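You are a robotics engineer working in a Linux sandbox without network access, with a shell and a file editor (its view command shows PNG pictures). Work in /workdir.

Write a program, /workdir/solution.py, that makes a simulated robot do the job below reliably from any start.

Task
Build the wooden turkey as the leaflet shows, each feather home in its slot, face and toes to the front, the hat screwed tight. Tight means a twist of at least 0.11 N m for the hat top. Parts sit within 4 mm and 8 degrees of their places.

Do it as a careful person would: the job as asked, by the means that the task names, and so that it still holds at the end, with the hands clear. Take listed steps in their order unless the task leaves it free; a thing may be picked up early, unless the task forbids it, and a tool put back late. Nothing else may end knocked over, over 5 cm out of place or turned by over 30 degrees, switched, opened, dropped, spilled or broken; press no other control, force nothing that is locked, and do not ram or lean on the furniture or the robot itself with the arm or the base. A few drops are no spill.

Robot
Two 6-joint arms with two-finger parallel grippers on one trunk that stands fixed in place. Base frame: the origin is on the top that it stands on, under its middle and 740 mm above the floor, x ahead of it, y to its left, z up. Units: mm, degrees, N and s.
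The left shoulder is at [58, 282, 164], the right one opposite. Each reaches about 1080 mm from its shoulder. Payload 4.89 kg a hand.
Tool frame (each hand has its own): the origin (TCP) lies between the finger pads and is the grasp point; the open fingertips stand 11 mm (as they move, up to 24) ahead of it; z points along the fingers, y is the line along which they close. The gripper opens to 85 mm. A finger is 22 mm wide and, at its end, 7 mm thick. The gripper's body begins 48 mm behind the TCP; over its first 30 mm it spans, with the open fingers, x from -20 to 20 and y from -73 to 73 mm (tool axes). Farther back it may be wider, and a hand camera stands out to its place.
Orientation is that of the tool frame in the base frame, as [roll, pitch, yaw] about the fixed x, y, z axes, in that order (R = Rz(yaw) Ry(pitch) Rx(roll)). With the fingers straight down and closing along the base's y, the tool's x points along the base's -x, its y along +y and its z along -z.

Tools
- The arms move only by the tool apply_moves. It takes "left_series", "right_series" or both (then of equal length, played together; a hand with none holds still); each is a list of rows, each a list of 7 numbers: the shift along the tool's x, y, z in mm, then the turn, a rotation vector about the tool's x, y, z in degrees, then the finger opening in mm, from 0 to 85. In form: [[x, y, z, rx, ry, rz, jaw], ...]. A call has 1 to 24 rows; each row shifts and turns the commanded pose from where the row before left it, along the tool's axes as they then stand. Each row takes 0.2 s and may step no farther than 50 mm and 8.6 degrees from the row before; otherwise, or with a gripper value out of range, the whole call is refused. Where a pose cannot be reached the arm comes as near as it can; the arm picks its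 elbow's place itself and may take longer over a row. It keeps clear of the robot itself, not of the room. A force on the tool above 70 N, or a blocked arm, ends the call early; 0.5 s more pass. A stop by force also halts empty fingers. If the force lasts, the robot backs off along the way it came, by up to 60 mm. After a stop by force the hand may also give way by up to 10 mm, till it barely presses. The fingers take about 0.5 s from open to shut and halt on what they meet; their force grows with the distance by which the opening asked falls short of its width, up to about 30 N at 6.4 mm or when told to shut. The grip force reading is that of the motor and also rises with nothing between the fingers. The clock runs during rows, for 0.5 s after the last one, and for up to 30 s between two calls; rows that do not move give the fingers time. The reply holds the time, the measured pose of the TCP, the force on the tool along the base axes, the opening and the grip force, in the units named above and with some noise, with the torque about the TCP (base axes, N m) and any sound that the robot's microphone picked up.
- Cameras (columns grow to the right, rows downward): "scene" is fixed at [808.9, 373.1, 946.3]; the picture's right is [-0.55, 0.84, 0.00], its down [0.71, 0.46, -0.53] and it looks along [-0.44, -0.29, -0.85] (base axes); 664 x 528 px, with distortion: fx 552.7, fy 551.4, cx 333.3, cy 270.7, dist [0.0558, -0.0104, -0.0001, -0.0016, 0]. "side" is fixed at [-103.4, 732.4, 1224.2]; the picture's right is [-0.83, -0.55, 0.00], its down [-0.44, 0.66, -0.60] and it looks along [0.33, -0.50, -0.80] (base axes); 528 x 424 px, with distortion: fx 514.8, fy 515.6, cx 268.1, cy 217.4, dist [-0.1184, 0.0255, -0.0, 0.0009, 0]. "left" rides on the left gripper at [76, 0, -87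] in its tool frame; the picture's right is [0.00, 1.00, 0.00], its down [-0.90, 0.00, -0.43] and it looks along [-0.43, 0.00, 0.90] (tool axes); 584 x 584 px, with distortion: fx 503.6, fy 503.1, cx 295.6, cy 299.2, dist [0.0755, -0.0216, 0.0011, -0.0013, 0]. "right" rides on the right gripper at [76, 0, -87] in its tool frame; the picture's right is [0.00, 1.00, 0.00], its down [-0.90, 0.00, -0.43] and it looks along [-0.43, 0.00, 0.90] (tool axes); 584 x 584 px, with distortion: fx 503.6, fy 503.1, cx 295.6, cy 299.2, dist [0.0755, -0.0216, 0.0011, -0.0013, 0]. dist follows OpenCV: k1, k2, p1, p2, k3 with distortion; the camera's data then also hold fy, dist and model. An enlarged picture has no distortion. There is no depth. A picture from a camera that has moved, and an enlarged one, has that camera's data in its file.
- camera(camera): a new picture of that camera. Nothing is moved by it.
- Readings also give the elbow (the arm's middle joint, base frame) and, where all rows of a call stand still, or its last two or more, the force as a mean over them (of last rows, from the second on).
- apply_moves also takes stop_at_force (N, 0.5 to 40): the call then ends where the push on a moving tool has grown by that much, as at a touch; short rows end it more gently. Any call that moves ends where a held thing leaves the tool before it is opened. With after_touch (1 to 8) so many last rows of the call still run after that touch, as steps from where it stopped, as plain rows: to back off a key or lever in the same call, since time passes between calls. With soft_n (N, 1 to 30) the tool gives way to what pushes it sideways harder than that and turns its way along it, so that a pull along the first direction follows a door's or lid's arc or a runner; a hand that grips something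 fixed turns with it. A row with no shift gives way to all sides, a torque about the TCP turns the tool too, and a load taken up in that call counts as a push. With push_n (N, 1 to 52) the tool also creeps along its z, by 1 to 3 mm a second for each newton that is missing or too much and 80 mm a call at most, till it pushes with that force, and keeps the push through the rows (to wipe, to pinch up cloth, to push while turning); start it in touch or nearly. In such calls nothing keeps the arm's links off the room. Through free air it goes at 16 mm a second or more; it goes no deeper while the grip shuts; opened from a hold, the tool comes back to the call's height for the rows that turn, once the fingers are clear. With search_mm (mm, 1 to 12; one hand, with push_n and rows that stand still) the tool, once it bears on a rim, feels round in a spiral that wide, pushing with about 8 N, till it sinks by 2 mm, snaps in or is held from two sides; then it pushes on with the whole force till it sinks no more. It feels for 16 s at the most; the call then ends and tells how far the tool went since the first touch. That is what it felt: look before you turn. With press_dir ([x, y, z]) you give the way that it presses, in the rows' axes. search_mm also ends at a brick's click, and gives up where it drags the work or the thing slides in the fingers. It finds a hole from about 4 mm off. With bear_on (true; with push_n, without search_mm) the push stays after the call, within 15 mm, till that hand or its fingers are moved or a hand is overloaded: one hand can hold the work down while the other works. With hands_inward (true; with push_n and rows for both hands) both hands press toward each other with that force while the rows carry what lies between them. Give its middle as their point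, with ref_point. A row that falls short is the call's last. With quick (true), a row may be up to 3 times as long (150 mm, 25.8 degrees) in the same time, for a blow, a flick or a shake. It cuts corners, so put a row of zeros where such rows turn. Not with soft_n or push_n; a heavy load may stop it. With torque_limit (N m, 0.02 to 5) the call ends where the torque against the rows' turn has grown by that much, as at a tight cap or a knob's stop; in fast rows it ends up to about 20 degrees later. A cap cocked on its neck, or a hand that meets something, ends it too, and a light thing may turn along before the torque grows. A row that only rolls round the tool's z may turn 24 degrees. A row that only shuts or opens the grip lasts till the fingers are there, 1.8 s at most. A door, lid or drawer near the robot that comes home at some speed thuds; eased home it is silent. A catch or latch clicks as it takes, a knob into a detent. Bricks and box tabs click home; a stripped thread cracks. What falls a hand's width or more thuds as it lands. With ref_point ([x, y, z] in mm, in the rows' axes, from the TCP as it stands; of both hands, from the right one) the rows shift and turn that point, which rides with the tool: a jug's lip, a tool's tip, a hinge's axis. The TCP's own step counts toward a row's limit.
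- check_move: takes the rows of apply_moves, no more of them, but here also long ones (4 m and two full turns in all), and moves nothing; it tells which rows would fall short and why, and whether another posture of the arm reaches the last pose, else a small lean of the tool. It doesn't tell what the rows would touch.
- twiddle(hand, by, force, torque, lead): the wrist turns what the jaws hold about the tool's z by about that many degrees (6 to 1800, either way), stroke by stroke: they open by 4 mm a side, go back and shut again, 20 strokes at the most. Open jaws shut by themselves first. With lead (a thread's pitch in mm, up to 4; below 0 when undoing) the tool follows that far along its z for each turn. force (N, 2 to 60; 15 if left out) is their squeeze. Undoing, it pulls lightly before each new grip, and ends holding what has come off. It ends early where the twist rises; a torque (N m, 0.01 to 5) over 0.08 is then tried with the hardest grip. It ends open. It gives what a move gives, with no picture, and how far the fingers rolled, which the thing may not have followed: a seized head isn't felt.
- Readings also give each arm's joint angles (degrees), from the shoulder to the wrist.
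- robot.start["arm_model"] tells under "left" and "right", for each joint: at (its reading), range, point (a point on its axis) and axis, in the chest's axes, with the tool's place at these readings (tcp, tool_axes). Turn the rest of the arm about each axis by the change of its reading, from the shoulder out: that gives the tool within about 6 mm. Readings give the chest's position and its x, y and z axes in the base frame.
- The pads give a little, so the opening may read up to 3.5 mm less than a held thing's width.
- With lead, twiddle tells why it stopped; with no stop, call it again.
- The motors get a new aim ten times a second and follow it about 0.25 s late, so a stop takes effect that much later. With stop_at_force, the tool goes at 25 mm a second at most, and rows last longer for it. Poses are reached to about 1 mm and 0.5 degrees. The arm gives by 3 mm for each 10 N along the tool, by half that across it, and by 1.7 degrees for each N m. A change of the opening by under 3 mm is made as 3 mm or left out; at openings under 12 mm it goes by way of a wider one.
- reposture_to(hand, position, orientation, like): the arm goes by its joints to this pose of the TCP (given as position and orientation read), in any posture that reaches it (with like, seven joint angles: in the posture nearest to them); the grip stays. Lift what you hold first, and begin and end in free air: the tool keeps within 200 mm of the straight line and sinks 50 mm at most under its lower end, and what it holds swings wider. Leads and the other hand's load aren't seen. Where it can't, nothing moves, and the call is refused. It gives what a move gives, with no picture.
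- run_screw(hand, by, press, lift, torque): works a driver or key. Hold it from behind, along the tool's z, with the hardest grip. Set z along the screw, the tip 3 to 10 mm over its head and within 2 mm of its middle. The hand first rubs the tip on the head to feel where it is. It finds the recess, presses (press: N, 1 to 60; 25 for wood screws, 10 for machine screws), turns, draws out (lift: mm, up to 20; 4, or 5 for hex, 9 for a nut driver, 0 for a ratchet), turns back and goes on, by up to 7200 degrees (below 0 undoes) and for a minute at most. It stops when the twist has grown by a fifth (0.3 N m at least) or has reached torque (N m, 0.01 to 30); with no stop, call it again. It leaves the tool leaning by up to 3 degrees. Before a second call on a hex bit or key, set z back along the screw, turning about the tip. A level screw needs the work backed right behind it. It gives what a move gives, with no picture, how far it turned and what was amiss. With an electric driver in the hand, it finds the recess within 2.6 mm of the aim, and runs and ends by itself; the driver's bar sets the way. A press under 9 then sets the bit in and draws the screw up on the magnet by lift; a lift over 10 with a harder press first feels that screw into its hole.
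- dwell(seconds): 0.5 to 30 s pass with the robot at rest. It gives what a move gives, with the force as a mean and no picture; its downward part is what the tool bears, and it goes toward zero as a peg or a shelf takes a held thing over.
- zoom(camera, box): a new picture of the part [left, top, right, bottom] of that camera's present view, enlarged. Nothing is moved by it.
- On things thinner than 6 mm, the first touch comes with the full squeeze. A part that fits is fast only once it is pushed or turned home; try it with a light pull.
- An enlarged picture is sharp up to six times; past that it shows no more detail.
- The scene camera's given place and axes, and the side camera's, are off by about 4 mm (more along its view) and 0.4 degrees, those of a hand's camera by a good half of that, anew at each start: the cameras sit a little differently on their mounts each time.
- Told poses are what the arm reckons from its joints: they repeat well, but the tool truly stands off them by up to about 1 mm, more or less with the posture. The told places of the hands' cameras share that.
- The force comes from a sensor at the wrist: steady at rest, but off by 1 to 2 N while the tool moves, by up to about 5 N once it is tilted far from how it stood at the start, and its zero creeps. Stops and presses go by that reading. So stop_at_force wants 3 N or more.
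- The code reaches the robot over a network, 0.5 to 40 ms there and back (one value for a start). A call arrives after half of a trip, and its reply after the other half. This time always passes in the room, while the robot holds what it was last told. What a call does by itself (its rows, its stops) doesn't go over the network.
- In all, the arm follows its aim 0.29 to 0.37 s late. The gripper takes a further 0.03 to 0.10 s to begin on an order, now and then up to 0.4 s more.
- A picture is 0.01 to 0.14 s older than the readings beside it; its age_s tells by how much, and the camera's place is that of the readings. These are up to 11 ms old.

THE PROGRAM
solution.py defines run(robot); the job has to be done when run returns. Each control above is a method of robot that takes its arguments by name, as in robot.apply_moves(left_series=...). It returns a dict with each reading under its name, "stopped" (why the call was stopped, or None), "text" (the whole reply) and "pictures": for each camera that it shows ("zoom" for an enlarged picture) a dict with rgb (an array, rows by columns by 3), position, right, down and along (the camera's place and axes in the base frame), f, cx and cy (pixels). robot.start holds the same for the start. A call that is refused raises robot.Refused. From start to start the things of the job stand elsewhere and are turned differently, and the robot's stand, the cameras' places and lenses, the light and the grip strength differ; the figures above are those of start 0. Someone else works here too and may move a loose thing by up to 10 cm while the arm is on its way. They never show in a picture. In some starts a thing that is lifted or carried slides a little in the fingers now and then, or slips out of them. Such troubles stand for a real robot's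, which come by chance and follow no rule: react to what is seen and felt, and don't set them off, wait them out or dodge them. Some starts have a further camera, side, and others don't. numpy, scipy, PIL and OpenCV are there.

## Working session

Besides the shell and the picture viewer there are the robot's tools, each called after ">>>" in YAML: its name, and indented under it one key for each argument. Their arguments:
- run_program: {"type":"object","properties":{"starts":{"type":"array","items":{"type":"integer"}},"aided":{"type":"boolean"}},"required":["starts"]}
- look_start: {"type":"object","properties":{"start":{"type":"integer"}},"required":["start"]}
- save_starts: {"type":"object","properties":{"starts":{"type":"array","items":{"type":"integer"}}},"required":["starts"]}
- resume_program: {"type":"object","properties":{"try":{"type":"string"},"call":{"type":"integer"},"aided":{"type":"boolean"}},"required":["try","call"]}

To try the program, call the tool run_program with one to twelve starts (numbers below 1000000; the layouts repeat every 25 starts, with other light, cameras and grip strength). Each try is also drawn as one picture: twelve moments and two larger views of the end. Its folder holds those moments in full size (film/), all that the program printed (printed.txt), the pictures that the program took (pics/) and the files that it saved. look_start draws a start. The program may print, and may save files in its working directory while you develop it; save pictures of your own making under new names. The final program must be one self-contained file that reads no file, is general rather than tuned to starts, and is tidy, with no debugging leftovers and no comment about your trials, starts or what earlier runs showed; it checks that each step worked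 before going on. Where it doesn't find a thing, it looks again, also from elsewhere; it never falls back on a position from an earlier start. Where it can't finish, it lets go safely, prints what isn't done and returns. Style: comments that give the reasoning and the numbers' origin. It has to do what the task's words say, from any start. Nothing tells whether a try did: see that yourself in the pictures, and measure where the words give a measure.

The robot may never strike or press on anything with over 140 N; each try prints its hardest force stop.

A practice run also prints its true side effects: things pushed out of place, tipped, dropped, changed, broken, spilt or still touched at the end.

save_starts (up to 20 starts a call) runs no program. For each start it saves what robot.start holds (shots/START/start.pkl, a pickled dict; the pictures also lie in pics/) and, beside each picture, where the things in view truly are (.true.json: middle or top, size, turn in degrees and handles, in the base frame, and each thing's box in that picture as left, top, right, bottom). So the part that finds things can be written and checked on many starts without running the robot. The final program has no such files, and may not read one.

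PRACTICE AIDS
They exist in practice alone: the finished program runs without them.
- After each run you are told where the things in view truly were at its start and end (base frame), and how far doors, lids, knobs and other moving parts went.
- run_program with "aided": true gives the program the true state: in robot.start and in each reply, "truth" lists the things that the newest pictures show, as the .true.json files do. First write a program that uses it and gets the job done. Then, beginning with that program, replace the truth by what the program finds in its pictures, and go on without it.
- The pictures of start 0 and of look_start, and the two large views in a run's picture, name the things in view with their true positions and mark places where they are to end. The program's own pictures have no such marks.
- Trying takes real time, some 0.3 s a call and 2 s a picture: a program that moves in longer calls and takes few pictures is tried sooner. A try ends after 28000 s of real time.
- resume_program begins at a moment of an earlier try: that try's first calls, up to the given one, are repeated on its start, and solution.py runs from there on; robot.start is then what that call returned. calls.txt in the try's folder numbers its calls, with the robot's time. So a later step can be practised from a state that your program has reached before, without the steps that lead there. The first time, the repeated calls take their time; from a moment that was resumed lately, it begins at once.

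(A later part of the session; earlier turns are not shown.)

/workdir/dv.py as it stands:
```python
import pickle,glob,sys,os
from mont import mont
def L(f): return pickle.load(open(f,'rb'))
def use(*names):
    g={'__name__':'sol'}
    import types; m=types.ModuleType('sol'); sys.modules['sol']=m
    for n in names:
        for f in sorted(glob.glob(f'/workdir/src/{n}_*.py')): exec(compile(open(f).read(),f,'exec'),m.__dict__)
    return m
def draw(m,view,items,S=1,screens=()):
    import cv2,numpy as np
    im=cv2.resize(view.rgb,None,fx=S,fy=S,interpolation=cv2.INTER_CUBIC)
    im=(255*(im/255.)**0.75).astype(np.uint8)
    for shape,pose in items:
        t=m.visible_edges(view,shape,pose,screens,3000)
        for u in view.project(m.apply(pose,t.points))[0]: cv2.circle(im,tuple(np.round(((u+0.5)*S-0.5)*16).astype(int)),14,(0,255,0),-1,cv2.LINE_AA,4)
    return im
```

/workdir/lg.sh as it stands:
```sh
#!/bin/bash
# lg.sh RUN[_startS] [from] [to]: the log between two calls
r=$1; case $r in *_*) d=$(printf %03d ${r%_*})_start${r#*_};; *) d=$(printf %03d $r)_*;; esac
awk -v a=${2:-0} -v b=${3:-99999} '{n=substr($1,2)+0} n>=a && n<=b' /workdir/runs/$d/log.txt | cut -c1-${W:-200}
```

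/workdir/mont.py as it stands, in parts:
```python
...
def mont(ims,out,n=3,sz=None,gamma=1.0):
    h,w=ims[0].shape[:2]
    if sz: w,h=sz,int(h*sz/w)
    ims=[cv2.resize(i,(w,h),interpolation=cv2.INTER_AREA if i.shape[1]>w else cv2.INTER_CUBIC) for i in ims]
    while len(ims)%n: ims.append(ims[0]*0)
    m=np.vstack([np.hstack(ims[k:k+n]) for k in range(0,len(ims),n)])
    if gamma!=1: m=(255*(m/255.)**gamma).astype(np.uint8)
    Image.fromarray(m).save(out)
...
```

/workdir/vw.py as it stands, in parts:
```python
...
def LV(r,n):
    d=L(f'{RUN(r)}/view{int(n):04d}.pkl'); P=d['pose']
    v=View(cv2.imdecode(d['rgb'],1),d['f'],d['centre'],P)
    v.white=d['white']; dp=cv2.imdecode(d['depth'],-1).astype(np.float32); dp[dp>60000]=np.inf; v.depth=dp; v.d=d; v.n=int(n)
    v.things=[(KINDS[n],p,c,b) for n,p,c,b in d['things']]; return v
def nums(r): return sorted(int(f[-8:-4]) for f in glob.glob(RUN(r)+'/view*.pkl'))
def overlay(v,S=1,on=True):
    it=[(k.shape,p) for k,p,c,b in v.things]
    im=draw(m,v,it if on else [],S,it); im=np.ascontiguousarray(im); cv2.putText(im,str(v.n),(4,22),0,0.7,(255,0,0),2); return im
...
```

>>> run_program:
  starts: [1,3,4,11]

```text
start 1: the program ran to its end; ended at 1632 s after 693 calls; force stops 0; side effects: none; picture: runs/028_start1/film.png
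truly, at the start (base frame, mm): turkey stand middle [505.0, 82.0, 81.0], turned -170.0 degrees; red feather middle [331.0, 230.0, 75.0], turned -87.0 degrees; orange feather middle [322.0, 398.0, 75.0], turned -87.0 degrees; yellow feather middle [391.0, 318.0, 75.0], turned -87.0 degrees; green feather middle [328.0, 286.0, 75.0], turned -87.0 degrees; yellow feather middle [394.0, 262.0, 75.0], turned -87.0 degrees; orange feather middle [325.0, 342.0, 75.0], turned -87.0 degrees; red feather middle [388.0, 374.0, 75.0], turned -87.0 degrees; purple feather middle [391.0, -187.0, 51.0], turned -106.0 degrees; cream feather middle [336.0, -147.0, 51.0], turned -106.0 degrees; blue feather middle [404.0, -141.0, 51.0], turned -106.0 degrees; blue feather middle [349.0, -101.0, 51.0], turned -106.0 degrees; cream feather middle [378.0, -234.0, 51.0], turned -106.0 degrees; purple feather middle [323.0, -193.0, 51.0], turned -106.0 degrees; orange feet middle [226.0, -10.0, 5.0], turned -148.0 degrees; turkey body middle [128.0, -128.0, 28.0], turned -113.0 degrees
truly, at the end (base frame, mm): turkey stand middle [447.0, 68.0, 81.0], turned -137.0 degrees; red feather middle [420.0, -42.0, 87.0], turned 43.0 degrees; orange feather middle [439.0, -25.0, 113.0], turned -137.0 degrees; yellow feather middle [462.0, -3.0, 129.0], turned -137.0 degrees; green feather middle [490.0, 22.0, 136.0], turned -137.0 degrees; yellow feather middle [517.0, 47.0, 129.0], turned 43.0 degrees; orange feather middle [542.0, 67.0, 113.0], turned -137.0 degrees; red feather middle [559.0, 86.0, 87.0], turned -137.0 degrees; purple feather middle [474.0, -261.0, 4.0], turned -5.0 degrees; cream feather middle [497.0, 77.0, 102.0], turned -137.0 degrees; blue feather middle [477.0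, 59.0, 111.0], turned -137.0 degrees; blue feather middle [454.0, 38.0, 111.0], turned -137.0 degrees; cream feather middle [434.0, 20.0, 102.0], turned -137.0 degrees; purple feather middle [514.0, 93.0, 84.0], turned -137.0 degrees; orange feet middle [226.0, -10.0, 5.0], turned -148.0 degrees; turkey body middle [128.0, -128.0, 28.0], turned -113.0 degrees
[79] Trying again: DEV DROP of the long red feather.
[117] Trying again: DEV DROP of the long orange feather.
[169] Trying again: the long yellow feather did not go in.
[222] Trying again: the long green feather did not go in.
[318] Trying again: DEV DROP of the short purple feather.
[339] Trying again: DEV DROP of the short purple feather.
[370] Trying again: the long rack has been moved.
[375] Trying again: there is no room to put in the short purple feather as it is held.
[377] Trying again: the left arm did not get through: stopped in row 12 (left hand): the held thing left the tool; the commanded pose is now the measured one.
[398] Trying again: DEV DROP of the short cream feather.
[442] Trying again: the long rack has been moved.
[451] Trying again: the short cream feather did not go in.
[502] Trying again: the short purple feather is not where it was.
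[571] Trying again: there is no way yet to mount the short purple feather in slot 6.
[581] Trying again: there is no way yet to mount the short purple feather in slot 6.
[590] Trying again: there is no way yet to mount the short purple feather in slot 6.
[600] Trying again: there is no way yet to mount the short purple feather in slot 6.
[610] Trying again: there is no way yet to mount the short purple feather in slot 6.
[619] Trying again: there is no way yet to mount the short purple feather in slot 6.
[628] Trying again: there is no way yet to mount the short purple feather in slot 6.
[637] Trying again: there is no way yet to mount the short purple feather in slot 6.
[646] Trying again: there is no way yet to mount the short purple feather in slot 6.
[655] Trying again: there is no way yet to mount the short purple feather in slot 6.
[664] Trying again: there is no way yet to mount the short purple feather in slot 6.
[673] Trying again: there is no way yet to mount the short purple feather in slot 6.
[682] Trying again: there is no way yet to mount the short purple feather in slot 6.
[691] Trying again: there is no way yet to mount the short purple feather in slot 6.
[693] Not done: short purple feather in slot 6, feet, body, wings, collar, head, brim, hat.

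start 3: the program ran to its end; ended at 1035 s after 485 calls; force stops 0; side effects: none; picture: runs/028_start3/film.png
truly, at the start (base frame, mm): turkey stand middle [190.0, 20.0, 81.0], turned -90.0 degrees; red feather middle [275.0, 169.0, 75.0], turned -88.0 degrees; orange feather middle [271.0, 337.0, 75.0], turned -88.0 degrees; yellow feather middle [337.0, 255.0, 75.0], turned -88.0 degrees; green feather middle [274.0, 225.0, 75.0], turned -88.0 degrees; yellow feather middle [338.0, 199.0, 75.0], turned -88.0 degrees; orange feather middle [272.0, 281.0, 75.0], turned -88.0 degrees; red feather middle [336.0, 311.0, 75.0], turned -88.0 degrees; purple feather middle [328.0, -201.0, 51.0], turned -89.0 degrees; cream feather middle [264.0, -178.0, 51.0], turned -89.0 degrees; blue feather middle [327.0, -153.0, 51.0], turned -89.0 degrees; blue feather middle [263.0, -130.0, 51.0], turned -89.0 degrees; cream feather middle [329.0, -249.0, 51.0], turned -89.0 degrees; purple feather middle [265.0, -226.0, 51.0], turned -89.0 degrees; orange feet middle [-5.0, 137.0, 5.0], turned -5.0 degrees; turkey body middle [194.0, -263.0, 28.0], turned 171.0 degrees
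truly, at the end (base frame, mm): turkey stand middle [190.0, 18.0, 81.0], turned -90.0 degrees; red feather middle [254.0, 112.0, 87.0], turned -90.0 degrees; orange feather middle [254.0, 87.0, 113.0], turned -90.0 degrees; yellow feather middle [254.0, 55.0, 129.0], turned -90.0 degrees; green feather middle [253.0, 18.0, 136.0], turned -90.0 degrees; yellow feather middle [474.0, 186.0, 4.0], turned -89.0 degrees; orange feather middle [253.0, -52.0, 113.0], turned -90.0 degrees; red feather middle [252.0, -77.0, 87.0], turned -90.0 degrees; purple feather middle [328.0, -201.0, 51.0], turned -89.0 degrees; cream feather middle [264.0, -178.0, 51.0], turned -89.0 degrees; blue feather middle [327.0, -153.0, 51.0], turned -89.0 degrees; blue feather middle [263.0, -130.0, 51.0], turned -89.0 degrees; cream feather middle [329.0, -249.0, 51.0], turned -89.0 degrees; purple feather middle [265.0, -226.0, 51.0], turned -89.0 degrees; orange feet middle [-5.0, 137.0, 5.0], turned -5.0 degrees; turkey body middle [194.0, -263.0, 28.0], turned 171.0 degrees
[32] Trying again: DEV DROP of the long red feather.
[45] Trying again: the long red feather is not in that hole.
[51] Trying again: the long red feather is not in that hole.
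[97] Trying again: the long red feather is not where it was.
[121] Trying again: the left arm finds no free way.
[129] Trying again: the long red feather did not go in.
[149] Trying again: the long red feather has been moved.
[157] Trying again: the fingers missed the long red feather.
[205] Trying again: the long red feather did not go in.
[217] Trying again: the long red feather did not go in.
[288] Trying again: the long orange feather did not go in.
[314] Trying again: DEV DROP of the long yellow feather.
[362] Trying again: there is no way yet to mount the long yellow feather in slot 5.
[372] Trying again: there is no way yet to mount the long yellow feather in slot 5.
[381] Trying again: there is no way yet to mount the long yellow feather in slot 5.
[390] Trying again: there is no way yet to mount the long yellow feather in slot 5.
[399] Trying again: there is no way yet to mount the long yellow feather in slot 5.
[408] Trying again: there is no way yet to mount the long yellow feather in slot 5.
[418] Trying again: there is no way yet to mount the long yellow feather in slot 5.
[428] Trying again: there is no way yet to mount the long yellow feather in slot 5.
[438] Trying again: there is no way yet to mount the long yellow feather in slot 5.
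[447] Trying again: there is no way yet to mount the long yellow feather in slot 5.
[456] Trying again: there is no way yet to mount the long yellow feather in slot 5.
[465] Trying again: there is no way yet to mount the long yellow feather in slot 5.
[474] Trying again: there is no way yet to mount the long yellow feather in slot 5.
[483] Trying again: there is no way yet to mount the long yellow feather in slot 5.
[485] Not done: long yellow feather in slot 5, short purple feather in slot 1, short purple feather in slot 6, short cream feather in slot 2, short cream feather in slot 5, short blue feather in slot 3, short blue feather in slot 4, feet, body, wings, collar, head, brim, hat.

start 4: the program ran to its end; ended at 486 s after 275 calls; force stops 0; side effects: turkey long is still touched; picture: runs/028_start4/film.png
truly, at the start (base frame, mm): turkey stand middle [225.0, -118.0, 81.0], turned -170.0 degrees; red feather middle [248.0, 60.0, 75.0], turned -104.0 degrees; orange feather middle [288.0, 223.0, 75.0], turned -104.0 degrees; yellow feather middle [330.0, 126.0, 75.0], turned -104.0 degrees; green feather middle [261.0, 114.0, 75.0], turned -104.0 degrees; yellow feather middle [316.0, 72.0, 75.0], turned -104.0 degrees; orange feather middle [275.0, 168.0, 75.0], turned -104.0 degrees; red feather middle [343.0, 180.0, 75.0], turned -104.0 degrees; purple feather middle [311.0, -344.0, 51.0], turned -83.0 degrees; cream feather middle [244.0, -328.0, 51.0], turned -83.0 degrees; blue feather middle [305.0, -296.0, 51.0], turned -83.0 degrees; blue feather middle [238.0, -280.0, 51.0], turned -83.0 degrees; cream feather middle [317.0, -391.0, 51.0], turned -83.0 degrees; purple feather middle [250.0, -376.0, 51.0], turned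 -83.0 degrees; orange feet middle [482.0, -29.0, 5.0], turned -105.0 degrees; turkey body middle [386.0, -536.0, 28.0], turned 106.0 degrees
truly, at the end (base frame, mm): turkey stand middle [225.0, -103.0, 81.0], turned -170.0 degrees; red feather middle [329.0, -149.0, 87.0], turned -170.0 degrees; orange feather middle [165.0, -178.0, 115.0], turned 10.0 degrees; yellow feather middle [546.0, -289.0, 661.0], turned -89.0 degrees; green feather middle [261.0, 114.0, 75.0], turned -104.0 degrees; yellow feather middle [273.0, -159.0, 129.0], turned -170.0 degrees; orange feather middle [304.0, -153.0, 113.0], turned -170.0 degrees; red feather middle [143.0, -181.0, 87.0], turned -170.0 degrees; purple feather middle [311.0, -344.0, 51.0], turned -83.0 degrees; cream feather middle [244.0, -328.0, 51.0], turned -83.0 degrees; blue feather middle [305.0, -296.0, 51.0], turned -83.0 degrees; blue feather middle [238.0, -280.0, 51.0], turned -83.0 degrees; cream feather middle [317.0, -391.0, 51.0], turned -83.0 degrees; purple feather middle [250.0, -376.0, 51.0], turned -83.0 degrees; orange feet middle [482.0, -29.0, 5.0], turned -105.0 degrees; turkey body middle [386.0, -536.0, 28.0], turned 106.0 degrees
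[114] Trying again: the long orange feather did not go in.
[161] Trying again: DEV DROP of the long yellow feather.
[184] Trying again: the long rack is not where it was.
[192] Trying again: the long rack is not where it was.
[199] Trying again: the long rack is not where it was.
[206] Trying again: the long rack is not where it was.
[213] Trying again: the long rack is not where it was.
[220] Trying again: the long rack is not where it was.
[227] Trying again: the long rack is not where it was.
[234] Trying again: the long rack is not where it was.
[241] Trying again: the long rack is not where it was.
[248] Trying again: the long rack is not where it was.
[255] Trying again: the long rack is not where it was.
[262] Trying again: the long rack is not where it was.
[269] Trying again: the long rack is not where it was.
[275] Not done: long yellow feather in slot 5, long green feather in slot 4, short purple feather in slot 1, short purple feather in slot 6, short cream feather in slot 2, short cream feather in slot 5, short blue feather in slot 3, short blue feather in slot 4, feet, body, wings, collar, head, brim, hat.

start 11: the program ran to its end; ended at 944 s after 515 calls; force stops 0; side effects: none; picture: runs/028_start11/film.png
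truly, at the start (base frame, mm): turkey stand middle [301.0, 118.0, 81.0], turned -90.0 degrees; red feather middle [345.0, 275.0, 75.0], turned -89.0 degrees; orange feather middle [343.0, 443.0, 75.0], turned -89.0 degrees; yellow feather middle [408.0, 359.0, 75.0], turned -89.0 degrees; green feather middle [344.0, 331.0, 75.0], turned -89.0 degrees; yellow feather middle [408.0, 303.0, 75.0], turned -89.0 degrees; orange feather middle [343.0, 387.0, 75.0], turned -89.0 degrees; red feather middle [407.0, 415.0, 75.0], turned -89.0 degrees; purple feather middle [397.0, -105.0, 51.0], turned -90.0 degrees; cream feather middle [333.0, -81.0, 51.0], turned -90.0 degrees; blue feather middle [397.0, -57.0, 51.0], turned -90.0 degrees; blue feather middle [332.0, -33.0, 51.0], turned -90.0 degrees; cream feather middle [397.0, -153.0, 51.0], turned -90.0 degrees; purple feather middle [333.0, -129.0, 51.0], turned -90.0 degrees; orange feet middle [178.0, -52.0, 5.0], turned -118.0 degrees; turkey body middle [524.0, 118.0, 28.0], turned 25.0 degrees
truly, at the end (base frame, mm): turkey stand middle [303.0, 118.0, 81.0], turned -90.0 degrees; red feather middle [365.0, 212.0, 87.0], turned 90.0 degrees; orange feather middle [367.0, 48.0, 113.0], turned 90.0 degrees; yellow feather middle [367.0, 80.0, 129.0], turned -90.0 degrees; green feather middle [366.0, 118.0, 136.0], turned -90.0 degrees; yellow feather middle [365.0, 155.0, 129.0], turned -90.0 degrees; orange feather middle [367.0, 187.0, 113.0], turned -90.0 degrees; red feather middle [367.0, 23.0, 87.0], turned 90.0 degrees; purple feather middle [330.0, 183.0, 84.0], turned 90.0 degrees; cream feather middle [330.0, 160.0, 102.0], turned -90.0 degrees; blue feather middle [342.0, -318.0, 11.0],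 turned 88.0 degrees; blue feather middle [330.0, 133.0, 111.0], turned -90.0 degrees; cream feather middle [330.0, 75.0, 102.0], turned -90.0 degrees; purple feather middle [330.0, 52.0, 84.0], turned -90.0 degrees; orange feet middle [178.0, -52.0, 5.0], turned -118.0 degrees; turkey body middle [524.0, 118.0, 28.0], turned 25.0 degrees
[90] Trying again: DEV DROP of the long orange feather.
[107] Trying again: the left arm did not get through: stopped in row 5 (left hand): the held thing left the tool; the commanded pose is now the measured one.
[141] Trying again: the long orange feather did not go in.
[305] Trying again: DEV DROP of the short blue feather.
[323] Trying again: the fingers met something on their way to the short blue feather.
[367] Trying again: there is no way yet to mount the short blue feather in slot 4.
[384] Trying again: the fingers missed the short blue feather.
[401] Trying again: the fingers missed the short blue feather.
[411] Trying again: there is no way yet to mount the short blue feather in slot 4.
[445] Trying again: the short blue feather has been moved.
[449] Trying again: the short blue feather has been moved.
[458] Trying again: the fingers missed the short blue feather.
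[465] Trying again: the short blue feather has been moved.
[473] Trying again: the fingers missed the short blue feather.
[484] Trying again: the fingers missed the short blue feather.
[496] Trying again: the fingers missed the short blue feather.
[503] Trying again: the short blue feather has been moved.
[512] Trying again: the fingers missed the short blue feather.
[515] Not done: short blue feather in slot 4, feet, body, wings, collar, head, brim, hat.
```

```bash
cd /workdir && W=150 ./lg.sh 28_4 161 200 | grep -v "  way"; echo; W=150 ./lg.sh 28_11 305 330 | grep -v "  way"; python3 - <<'EOF'
from vw import *
ims=[]
for r,n in (('28_1',690),('28_3',482),('28_4',184),('28_11',316),('28_11',321),('28_11',511)):
    k=max(x for x in nums(r) if x<=n); ims.append(overlay(LV(r,k)))
mont(ims,'v/a.png',3,480,1.0)
EOF
```

```text
[161 254s]   jaw 0 -> 0.0 twist before 0.03
[161 254s] SAY Trying again: DEV DROP of the long yellow feather.
[162 255s]   jaw 85 -> 84.8 twist before 0.02
[162 255s] LOOK FOR long yellow feather
[165 257s]  FALLEN long yellow feather 0.65 (379,95,39;75 up-0.26) views 2
[168 263s]  FALLEN long yellow feather 0.62 (377,102,5;76 up0.00) views 4
[171 274s]  FALLEN long yellow feather 0.64 (378,102,6;76 up0.00) views 6
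[171 274s]   looked: missing False (378,102,4;76 up0.00)
[171 274s] PICK long yellow feather right (378,102,4;76 up0.00) for None grip cost 6.3 w 36.0 open 56 cpu 52
[173 287s]   follow long yellow feather True 0.73 n152 s0.60 [ 0.6 -0.   0. ]
[175 289s]   follow long yellow feather True 0.82 n141 s0.66 [-0.  0.  0.]
[176 290s]   feel short 0.5 F [ 0.8 -0.7 -0.2]
[177 292s]   jaw 0 -> 36.9 twist before 0.03
[181 298s]   show other 0.46 n137 [ 0.6 -0.  -1.   0.  -0.1 -0. ] tip 1.1
[181 298s]   SHOWN [-0.4 -0.   0.7 -0.   0.6 -0.1]
[184 305s]  search long rack 0.00  views 1
[184 305s]   follow long rack False 0.00 n0 s0.00 [0. 0. 0.]
[184 305s] SAY Trying again: the long rack is not where it was.
[185 306s] LOOK FOR long rack
[190 318s]   follow long rack True 0.89 n620 s0.74 [ 0.2  0.3 -0.3]
[190 318s]   looked: missing False (299,134,0;-104)
[192 324s]  search long rack 0.00  views 1
[192 324s]   follow long rack False 0.00 n0 s0.00 [0. 0. 0.]
[192 324s] SAY Trying again: the long rack is not where it was.
[193 325s] LOOK FOR long rack
[197 331s]   follow long rack True 0.89 n609 s0.76 [-0.  -0.1 -0. ]
[197 331s]   looked: missing False (299,134,0;-104)
[199 337s]  search long rack 0.00  views 1
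[199 337s]   follow long rack False 0.00 n0 s0.00 [0. 0. 0.]
[199 337s] SAY Trying again: the long rack is not where it was.
[200 338s] LOOK FOR long rack

[305 443s]   jaw 0 -> 0.0 twist before -0.01
[305 443s] SAY Trying again: DEV DROP of the short blue feather.
[306 444s]   jaw 85 -> 85.2 twist before -0.01
[306 444s] LOOK FOR short blue feather
[309 448s]  FALLEN short blue feather 0.48 (382,-53,4;84 up-0.00) views 2
[314 459s]  FALLEN short blue feather 0.38 (386,-61,50;-97 up-0.42) views 4
[318 472s]  FALLEN short blue feather 0.35 (389,-60,46;-111 up-0.42) views 6
[318 472s]   looked: missing False (389,-60,44;-111 up-0.42)
[318 472s] PICK short blue feather right (333,-33,7;91) for None grip cost 0.3 w 8 open 15 cpu 93
[320 489s]   follow short rack True 0.85 n122 s0.64 [ 1.5 -0.3 -0. ]
[320 489s]   in seat short blue feather 0.59 n66 [ 0.2  0.  -2.6  0.  -0.2  0.3]
[322 491s]   follow short rack True 0.83 n154 s0.65 [-0.7 -0.1 -0.1]
[323 493s]   feel short 14.9 F [-0.2  0.4  0.5]
[323 493s] SAY Trying again: the fingers met something on their way to the short blue feather.
[324 495s] LOOK FOR short blue feather
[327 498s]   follow short rack True 0.78 n320 s0.69 [ 2. -2. -0.]
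[327 498s]   in seat short blue feather 0.62 n192 [ 1.  -0.3  0.3 -2.  -1.4 -0.6]
[327 498s]   looked: missing False (335,-31,7;91)
[327 498s] PICK short blue feather right (335,-31,7;91) for None grip cost 1.0 w 8 open 28 cpu 101
[329 510s]   follow short rack True 0.84 n148 s0.63 [-3.3  2.1 -0. ]
[329 510s]   in seat short blue feather 0.60 n46 [ 0.1 -0.1 -1.6 -0.2  0.4  0. ]
```

View /workdir/v/a.png

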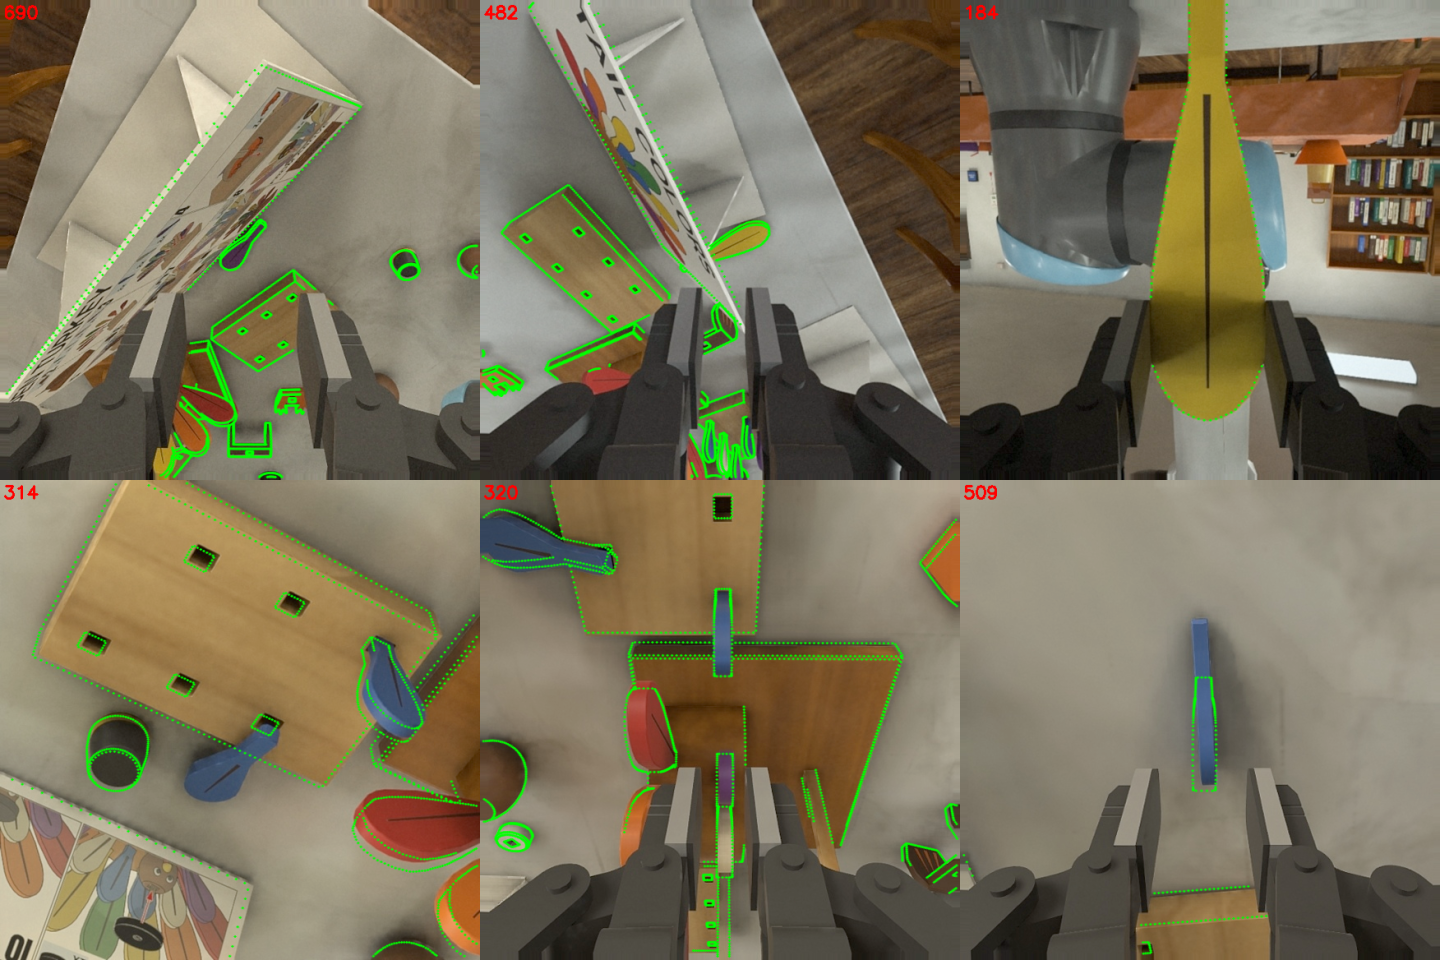

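```bash
cd /workdir && wc -l src/* && cat src/l_build.py
```

```text
    80 src/a_head.py
    97 src/b_kin.py
   111 src/c_shapes.py
   180 src/d_things.py
   125 src/d_z_robot.py
   212 src/e_vision.py
   221 src/f_search.py
   138 src/g_clear.py
   174 src/h_rig.py
   199 src/i_scene.py
   339 src/j_plan.py
   150 src/k_job.py
   375 src/l_build.py
  2401 total


# ---------------------------------------------------------------- building

HOME = 3.3  # a part that stops farther out of its seat than this has not gone in; 4 mm are allowed
TIGHT = 0.16  # N m; the 0.11 that is asked, and a margin for the torque reading's noise of 0.02
LEAD = 1.0  # the stud's thread is M6
SHOWING = shift(440, 110, 470) @ DOWN  # where the left hand holds a thing up to the right one's camera
PATIENCE = 14  # so many tries are spent on one part


class Builder(Worker):

    def __init__(self, robot):
        super().__init__(robot)
        self.steps = turkey(self.scene.stand)
        self.sought = set()  # what has been looked for since the last part went in
        self.roomy = np.eye(4)  # the stand's pose when the room round it was last weighed up
        self.slides = 0
        self.presses = 0  # how often the part on the post has been pressed down
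        self.inspected = False

    def open_seats(self):
        """The seats that are still empty, step by step."""
        filled = {thing.built for thing in self.scene.things}
        steps = [[seat for seat in step if seat.name not in filled] for step in self.steps]
        return [step for step in steps if step]

    # Looking at the work

    def check_site(self, arm, thing):
        """Looks at a thing that is about to be touched, and at what stands round it."""
        views, before = [self.rig.look(arm)], thing.pose
        if not self.scene.follow(thing.base, views):
            thing.base.missing = True
            raise Setback(f"the {thing.base.kind.name} is not where it was")
        if max(gap(before, thing.pose)) > 12:
            raise Setback(f"the {thing.base.kind.name} has been moved")
        for stray in self.scene.strays(views[0], [thing.base, *self.sought]):
            stray.missing = True
            raise Setback(f"the {stray.kind.name} is not where it was")
        return views

    def show(self, arm):
        """Lets the other hand look from the side at how a thing has slid and turned between the pads."""
        thing, viewer = arm.load, self.idle(arm)
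        flip = np.eye(4) if arm.hand == "left" else MIRROR
        self.travel(arm, flip @ SHOWING @ flip)
        self.travel(viewer, flip @ aimed_at(apply(SHOWING, [0, 0, 40]), 300, 90, 70) @ flip)
        if gap(arm.pose, flip @ SHOWING @ flip)[0] > 20:
            raise Setback("the arms were in each other's way")
        fingers = Shape(gripper_solids(arm.opening)[:4])
        nearby = np.vstack([thing.corners, apply(arm.pose, block((-30, 30), (0,), (-25, 45)))])
        views = [self.rig.look(viewer, nearby, masked=False)]
        # With the fingers measured in the same picture, the errors of the two arms cancel.
        tool = fit_pose(fingers, arm.pose, views, [1.5, 0.1, 1.5, 0.1, 0.3, 0.1], [(thing.kind.shape, thing.pose)]).pose
        shape, screens = thing.kind.shape, [(fingers, tool)]
        starts = [tool @ thing.local] + [
            slide_onto_edges(shape, tool @ thing.local, views, screens, 15, tool @ turn(x=90), range(low, low + 30, 3))
            for low in (-45, -15, 15)]
        fit = best_of(fit_pose(shape, start, views, [4, 0.05, 4, 0.1, 6, 0.1], screens, frame=tool) for start in starts)
        if fit.match > 0.3:
            thing.local = inv(tool) @ fit.pose
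        arm.unsure = False

    def sight(self, arm, seat):
        """Measures the held thing and its seat in the same pictures, so that the camera's errors cancel."""
        thing, carrier = arm.load, seat.carrier
        views = self.check_site(arm, carrier) if carrier else [self.rig.look(arm)]
        mouth = apply(seat.at(seat.entry), thing.kind.shape.middle * [1, 1, 0] + block((-25, 25), (-25, 25), (0,)))
        views.append(self.rig.look(arm, np.vstack([thing.corners, mouth])))
        # One camera tells badly how far off a thing is and how it leans, so these are taken from the grip.
        doubt = [0.6, 0.5, 0.05, 0.6, 0.1, 0.7] if thing.kind in FEATHERS else [2, 0.5, 0.01, 0.05, 0.05, 3]
        fit = fit_pose(thing.kind.shape, thing.pose, views, doubt, self.scene.screens([thing]), 3.0, 0.2, arm.pose)
        if arm.tries == 1 and (fit.match < 0.25 or gap(fit.pose, thing.pose)[0] > 3.5):
            arm.unsure = True
            raise Setback(f"the {thing.kind.name} has shifted in the fingers")
        thing.put(fit.pose, arm)
        if carrier:
            fit = fit_pose(carrier.kind.shape, carrier.pose, views, [3, 3, 0.3, 0.1, 0.1, 1.5],
                           self.scene.screens([carrier]), 2.5, 0.2)
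            carrier.put(fit.pose)

    def confirm(self, thing, seat, views, within=HOME):
        """Tells whether the views show a thing in a seat, and notes whether it is home, within so many mm."""
        heights = np.arange(0, seat.entry + 1, 5)
        fit = self.scene.in_seat(thing, [seat.at(height) for height in heights[:4]], views)
        if fit.match < SURE:
            fit = self.scene.in_seat(thing, [seat.at(height) for height in heights], views)
        if fit.match > FOUND:
            height = seat.height_of(fit.pose)
            thing.put(seat.at(0 if height < within else height), seat.carrier)
            thing.built = seat.name if height < within and (thing.built or not seat.screwed) else None
        return fit.match > FOUND

    def look_for(self, thing):
        """Looks for a thing where it was, then round about there, then all over the table."""
        self.sought.add(thing)
        scene, shape = self.scene, thing.kind.shape
        if thing.base.local is not None:
            views = self.look_down_on(thing.middle, shape.radius + NUDGE / 2, best_lean=45 if thing.carrier else 0)
            if thing.carrier:
                seat = Seat(thing.kind, thing.carrier, thing.local)
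                seat = next((seat for step in self.steps for seat in step if seat.kind is thing.kind
                             and gap(seat.at(0), thing.pose)[0] < 5), seat)
                if scene.follow(thing.base, views[:1]) and self.confirm(thing, seat, views):
                    return
            elif not thing.fallen and scene.follow(thing, views):
                return
            thing.built, thing.fallen = None, thing in scene.feathers or thing in scene.parts.values()
            if self.find(thing, views, thing.middle[:2] + [[-2 * NUDGE], [2 * NUDGE]]):
                return
        views = [view for arm in self.arms for view in self.survey(arm)]
        if self.find(thing, views, TABLE) and thing in scene.racks:
            scene.sort_feathers(thing, views)

    # Taking and putting

    def back_out(self, arm):
        """Notes what the fingers have lost, and leaves a tight place by the way the hand came in."""
        if arm.load and arm.width < arm.load_width - 3:
            thing, arm.load = arm.load, None
            thing.put(on_table(*thing.middle[:2]) @ thing.kind.rests[-1])
            thing.missing = thing.fallen = True
            self.sought.discard(thing)
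            self.rig.set_jaw(arm, OPEN)
        if arm.way_out:
            out, clear = arm.way_out
            self.rig.glide(arm, shift(*out * max((clear - arm.pose)[:3, 3] @ out, 0)) @ arm.pose)
            arm.way_out = None

    def reach(self, plan):
        """Brings the open fingers close above a thing, looking from higher up and again from there."""
        arm, thing, grip, rig = plan.arm, plan.thing, plan.grip, self.rig
        arm.jaw, way, kind = plan.opening, way_to_grip(thing, grip), thing.kind
        self.travel(arm, way[-1], way[:1])
        arm.way_out = thing.out, way[-1]
        views = self.check_site(arm, thing)
        if thing.carrier in self.scene.racks:
            self.scene.sort_feathers(thing.carrier, views)
            thing.missing = self.scene.in_seat(thing, [thing.pose], views).match < GONE
            if thing.missing or thing.kind is not kind:
                raise Setback(f"the {kind.name} is not in that hole")
        tips = apply(thing.pose @ grip.tool, np.vstack(pad_solids(plan.opening))) @ thing.out
        height = min((thing.corners @ thing.out).max() - tips.min() + 10, HOVER)
        rig.glide(arm, shift(*height * thing.out) @ thing.pose @ grip.tool)
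        self.check_site(arm, thing)

    def enclose(self, plan):
        """Brings the open fingers round a thing."""
        self.reach(plan)
        if self.rig.feel(plan.arm, plan.thing.pose @ plan.grip.tool) > 3:
            plan.thing.missing = True
            raise Setback(f"the fingers met something on their way to the {plan.thing.kind.name}")

    def grasp(self, plan):
        self.enclose(plan)
        self.rig.set_jaw(plan.arm, 0)
        if abs(plan.arm.width - plan.grip.width) > 4:
            self.rig.set_jaw(plan.arm, plan.opening)
            plan.thing.missing = True
            raise Setback(f"the fingers missed the {plan.thing.kind.name}")

    def pick(self, plan):
        arm, thing = plan.arm, plan.thing
        self.grasp(plan)
        arm.load, arm.load_width, arm.tries = thing, arm.width, 0
        arm.unsure = plan.seat.carrier is not None and (thing.fallen or plan.grip.cost >= POOR)
        thing.carrier, thing.local, thing.fallen = arm, inv(plan.grip.tool), False
        self.back_out(arm)

    def slide(self, plan):
        """Drags the stand over the table."""
        arm, stand = plan.arm, plan.thing
        self.roomy, self.slides = np.eye(4), self.slides + 1
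        self.grasp(plan)
        # It takes some 11 N; much more means that the stand has met something.
        self.rig.feel(arm, plan.seat.at(0) @ plan.grip.tool, 30)
        stand.put(settled(STAND.shape, arm.pose @ inv(plan.grip.tool)))
        stand.missing = True
        self.rig.set_jaw(arm, plan.opening)

    def press_down(self, plan):
        """Frees a part that hangs cocked on the post; the fingertips meet its high side first."""
        self.reach(plan)
        plan.thing.missing = True
        self.rig.feel(plan.arm, shift(z=-10) @ plan.thing.pose @ plan.grip.tool, 2 * PUSH)

    def sink(self, arm, seat, height):
        """Lowers the held thing into its seat, down to that height if it can. Returns where it ended."""
        def push(force, start=None):
            left = seat.height_of(arm.load.pose) - height
            if left > 1:  # a thing that can be taken all the way is pushed till it bears
                goal = shift(*-(left + (0 if height else 4)) * seat.out) @ (arm.pose if start is None else start)
                self.rig.feel(arm, goal, force, start)
            return seat.height_of(arm.load.pose)

        out = push(TOUCH, seat.at(seat.height_of(arm.load.pose)) @ inv(arm.load.local))
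        # A feather would turn in the fingers rather than slide over the rim.
        for rim in seat.rims if seat.name and seat.kind not in FEATHERS else ():
            # The hat's thread begins 3.5 mm inside it; there it stops till it is turned.
            if rim - (1.7 if seat.screwed else 3.5) < out < rim + 3.5:
                self.rig.find_hole(arm, seat.out)
                out = push(TOUCH)
        return push(PUSH) if out < seat.rims[-1] - 3.5 and not seat.screwed else out

    def insert(self, arm, seat):
        thing, rig = arm.load, self.rig
        arm.tries += 1

        def tool_at(height):
            return seat.at(height) @ inv(thing.local)

        sweep = [tool_at(0) @ turn(z=roll) for roll in (-70, 70) if seat.screwed]
        self.travel(arm, tool_at(seat.entry + STAND_OFF), [tool_at(seat.spare), *sweep])
        arm.way_out = seat.out, tool_at(seat.entry + STAND_OFF)
        for height in (12, 9):
            self.sight(arm, seat)
            release = Planner(self.scene, [arm]).release_height(arm.hand, thing, inv(thing.local), arm.load_width, seat, 0)
            if release is None or postures_at(arm.hand, seat, inv(thing.local)) is None:
                raise Setback(f"there is no room to put in the {thing.kind.name} as it is held")
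            rig.glide(arm, tool_at(seat.entry + height))
        out = self.sink(arm, seat, release[0])
        if out > (seat.entry - 1.7 if seat.screwed else seat.spare + HOME) or arm.width < arm.load_width - 3:
            arm.unsure = True
            raise Setback(f"the {thing.kind.name} did not go in")
        arm.load = None
        thing.put(seat.at(0), seat.carrier)
        thing.missing = True
        if seat.screwed:
            return self.screw(arm, thing, seat)
        rig.set_jaw(arm, arm.load_width + LET_GO)
        self.back_out(arm)
        if seat.carrier:
            # Seen from the end, heights tell badly. What was felt to go home need only still be there;
            # what seems to sit high gets another look from the side.
            views = self.check_site(arm, thing) + [rig.look(arm, thing.corners)]
            self.confirm(thing, seat, views, 3 * HOME if abs(out) < HOME else HOME)
            thing.missing = seat.height_of(thing.pose) > 1 or thing.missing

    def screw(self, arm, hat, seat):
        """Screws down the hat, round which the fingers stand, till it holds the twist."""
        hat.missing = True
        for _ in range(6):  # the thread is some 6 turns long
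            self.rig.twiddle(arm, 900, TIGHT, LEAD)
            views = self.check_site(arm, hat) + [self.rig.look(arm, hat.corners)]
            if not self.confirm(hat, seat, views, 1.5 * HOME):
                hat.missing = True
                raise Setback("the hat has come off the stud")
            if self.rig.holds_twist(arm, TIGHT - 0.02):
                if seat.height_of(hat.pose) < HOME:
                    hat.built = seat.name
                    return self.back_out(arm)
                self.rig.twiddle(arm, -360, TIGHT * 2, -LEAD)  # it binds too early: free it and start anew
        raise Setback("the hat does not get tight")

    # The job

    def inspect(self):
        """Looks the finished turkey over; what is not in its seat any more counts as missing."""
        scene = self.scene
        views = self.look_down_on(scene.stand.middle, 170)
        scene.follow(scene.stand, views[:1])
        for thing in scene.riders(scene.stand):
            if scene.shows_well(thing, views[0]):
                thing.missing = scene.in_seat(thing, [thing.pose], views).match < GONE
        self.inspected = True

    def advance(self, whim):
        """Does the next thing that the job calls for. Tells whether all is done."""
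        scene = self.scene
        for arm in self.arms:
            self.back_out(arm)
        if not self.surveys:
            self.look_round()
        wanted = [seat.kind for step in self.open_seats()[:1] for seat in step]
        needed = [scene.stand] + [each for thing in scene.things if thing.kind in wanted for each in (thing, thing.base)]
        for thing in scene.things:
            if thing.missing and (thing in needed or thing not in self.sought):
                self.look_for(thing)
        if scene.stand.missing:
            raise Setback("the stand is not to be seen")
        if not self.open_seats():
            done = self.inspected
            if not done:
                self.inspect()
            return done
        step, planner = self.open_seats()[0], Planner(scene, self.arms, whim)
        holder = next((arm for arm in self.arms if arm.load), None)
        slide = None
        if not holder and step[0].kind in FEATHERS and self.slides < 4 and max(gap(self.roomy, scene.stand.pose)) > 5:
            slide, self.roomy = planner.slide_for_room(), scene.stand.pose
        if holder:
            self.put_down(holder, planner, step if holder.tries < 4 else [])
        elif slide:
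            self.slide(slide)
        else:
            self.fetch(planner, step)
        return False

    def put_down(self, arm, planner, seats):
        """Takes the held thing to one of the seats, or else to where it can be gripped anew."""
        thing = arm.load
        if arm.unsure:
            self.show(arm)
        choices = chain([seat.turns() for seat in seats if seat.kind is thing.kind], planner.stops_for(thing),
                        *(planner.spots_for(thing, rest) for rest in thing.kind.rests[1:]))
        seat = next(filter(None, (planner.seat_for_load(arm, choice) for choice in choices)), None)
        if seat is None:
            raise Setback(f"there is no place to put the {thing.kind.name}")
        self.insert(arm, seat)

    def fetch(self, planner, step):
        """Takes a part to one of the step's seats, if need be by way of a stop."""
        def parts(seat):
            return [thing for thing in self.scene.known()
                    if thing.kind is seat.kind and not (thing.built or thing.missing or thing.base.missing)]

        def plans():
            for worst, seat in product((POOR, math.inf), step):
                yield planner.best(parts(seat), seat.turns(), worst)
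                yield from (planner.by_way_of(thing, seat.turns(), worst) for thing in parts(seat))
            yield from (planner.out_of_corner(thing) for seat in step for thing in parts(seat) if not thing.carrier)

        for thing in parts(step[0]) if step[0].kind not in FEATHERS else ():
            if thing.carrier and step[0].screwed and (plan := planner.best([thing], step)):
                self.enclose(plan)
                return self.screw(plan.arm, thing, step[0])
            if thing.carrier and self.presses < 2 and (plan := planner.press_on(thing)):
                self.presses += 1
                return self.press_down(plan)
        plan = next(filter(None, plans()), None)
        if plan is None:
            for thing in parts(step[0]):
                thing.missing = True  # it may lie otherwise than it seemed
            raise Setback(f"there is no way yet to mount the {step[0].name}")
        self.presses = 0
        self.pick(plan)
        if plan.arm.unsure:
            self.show(plan.arm)
        self.insert(plan.arm, plan.seat)

    def build(self):
        """Works till the turkey is finished, or one part has used up its tries."""
        tries, fewest = 0, math.inf
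        while tries < PATIENCE:
            try:
                if self.advance(whim=0.7 * tries):
                    return
            except Setback as setback:
                print(f"Trying again: {setback}.")
            left = sum(map(len, self.open_seats()))
            tries += 1
            if left < fewest:
                tries, fewest = 0, left
                self.sought.clear()

    def leave(self):
        """Sets down what is still held, and takes both hands up and away."""
        for arm in self.arms:
            with suppress(Setback):
                self.back_out(arm)
                if arm.load:
                    self.put_down(arm, Planner(self.scene, self.arms), [])
            with suppress(Setback):
                self.back_out(arm)
                self.park(arm, self.idle(arm).balls)


def run(robot):
    builder = Builder(robot)
    builder.build()
    builder.leave()
    left = [seat.name for step in builder.open_seats() for seat in step]
    print("Not done: " + ", ".join(left) + "." if left else "The turkey is built and its hat is tight.")
```

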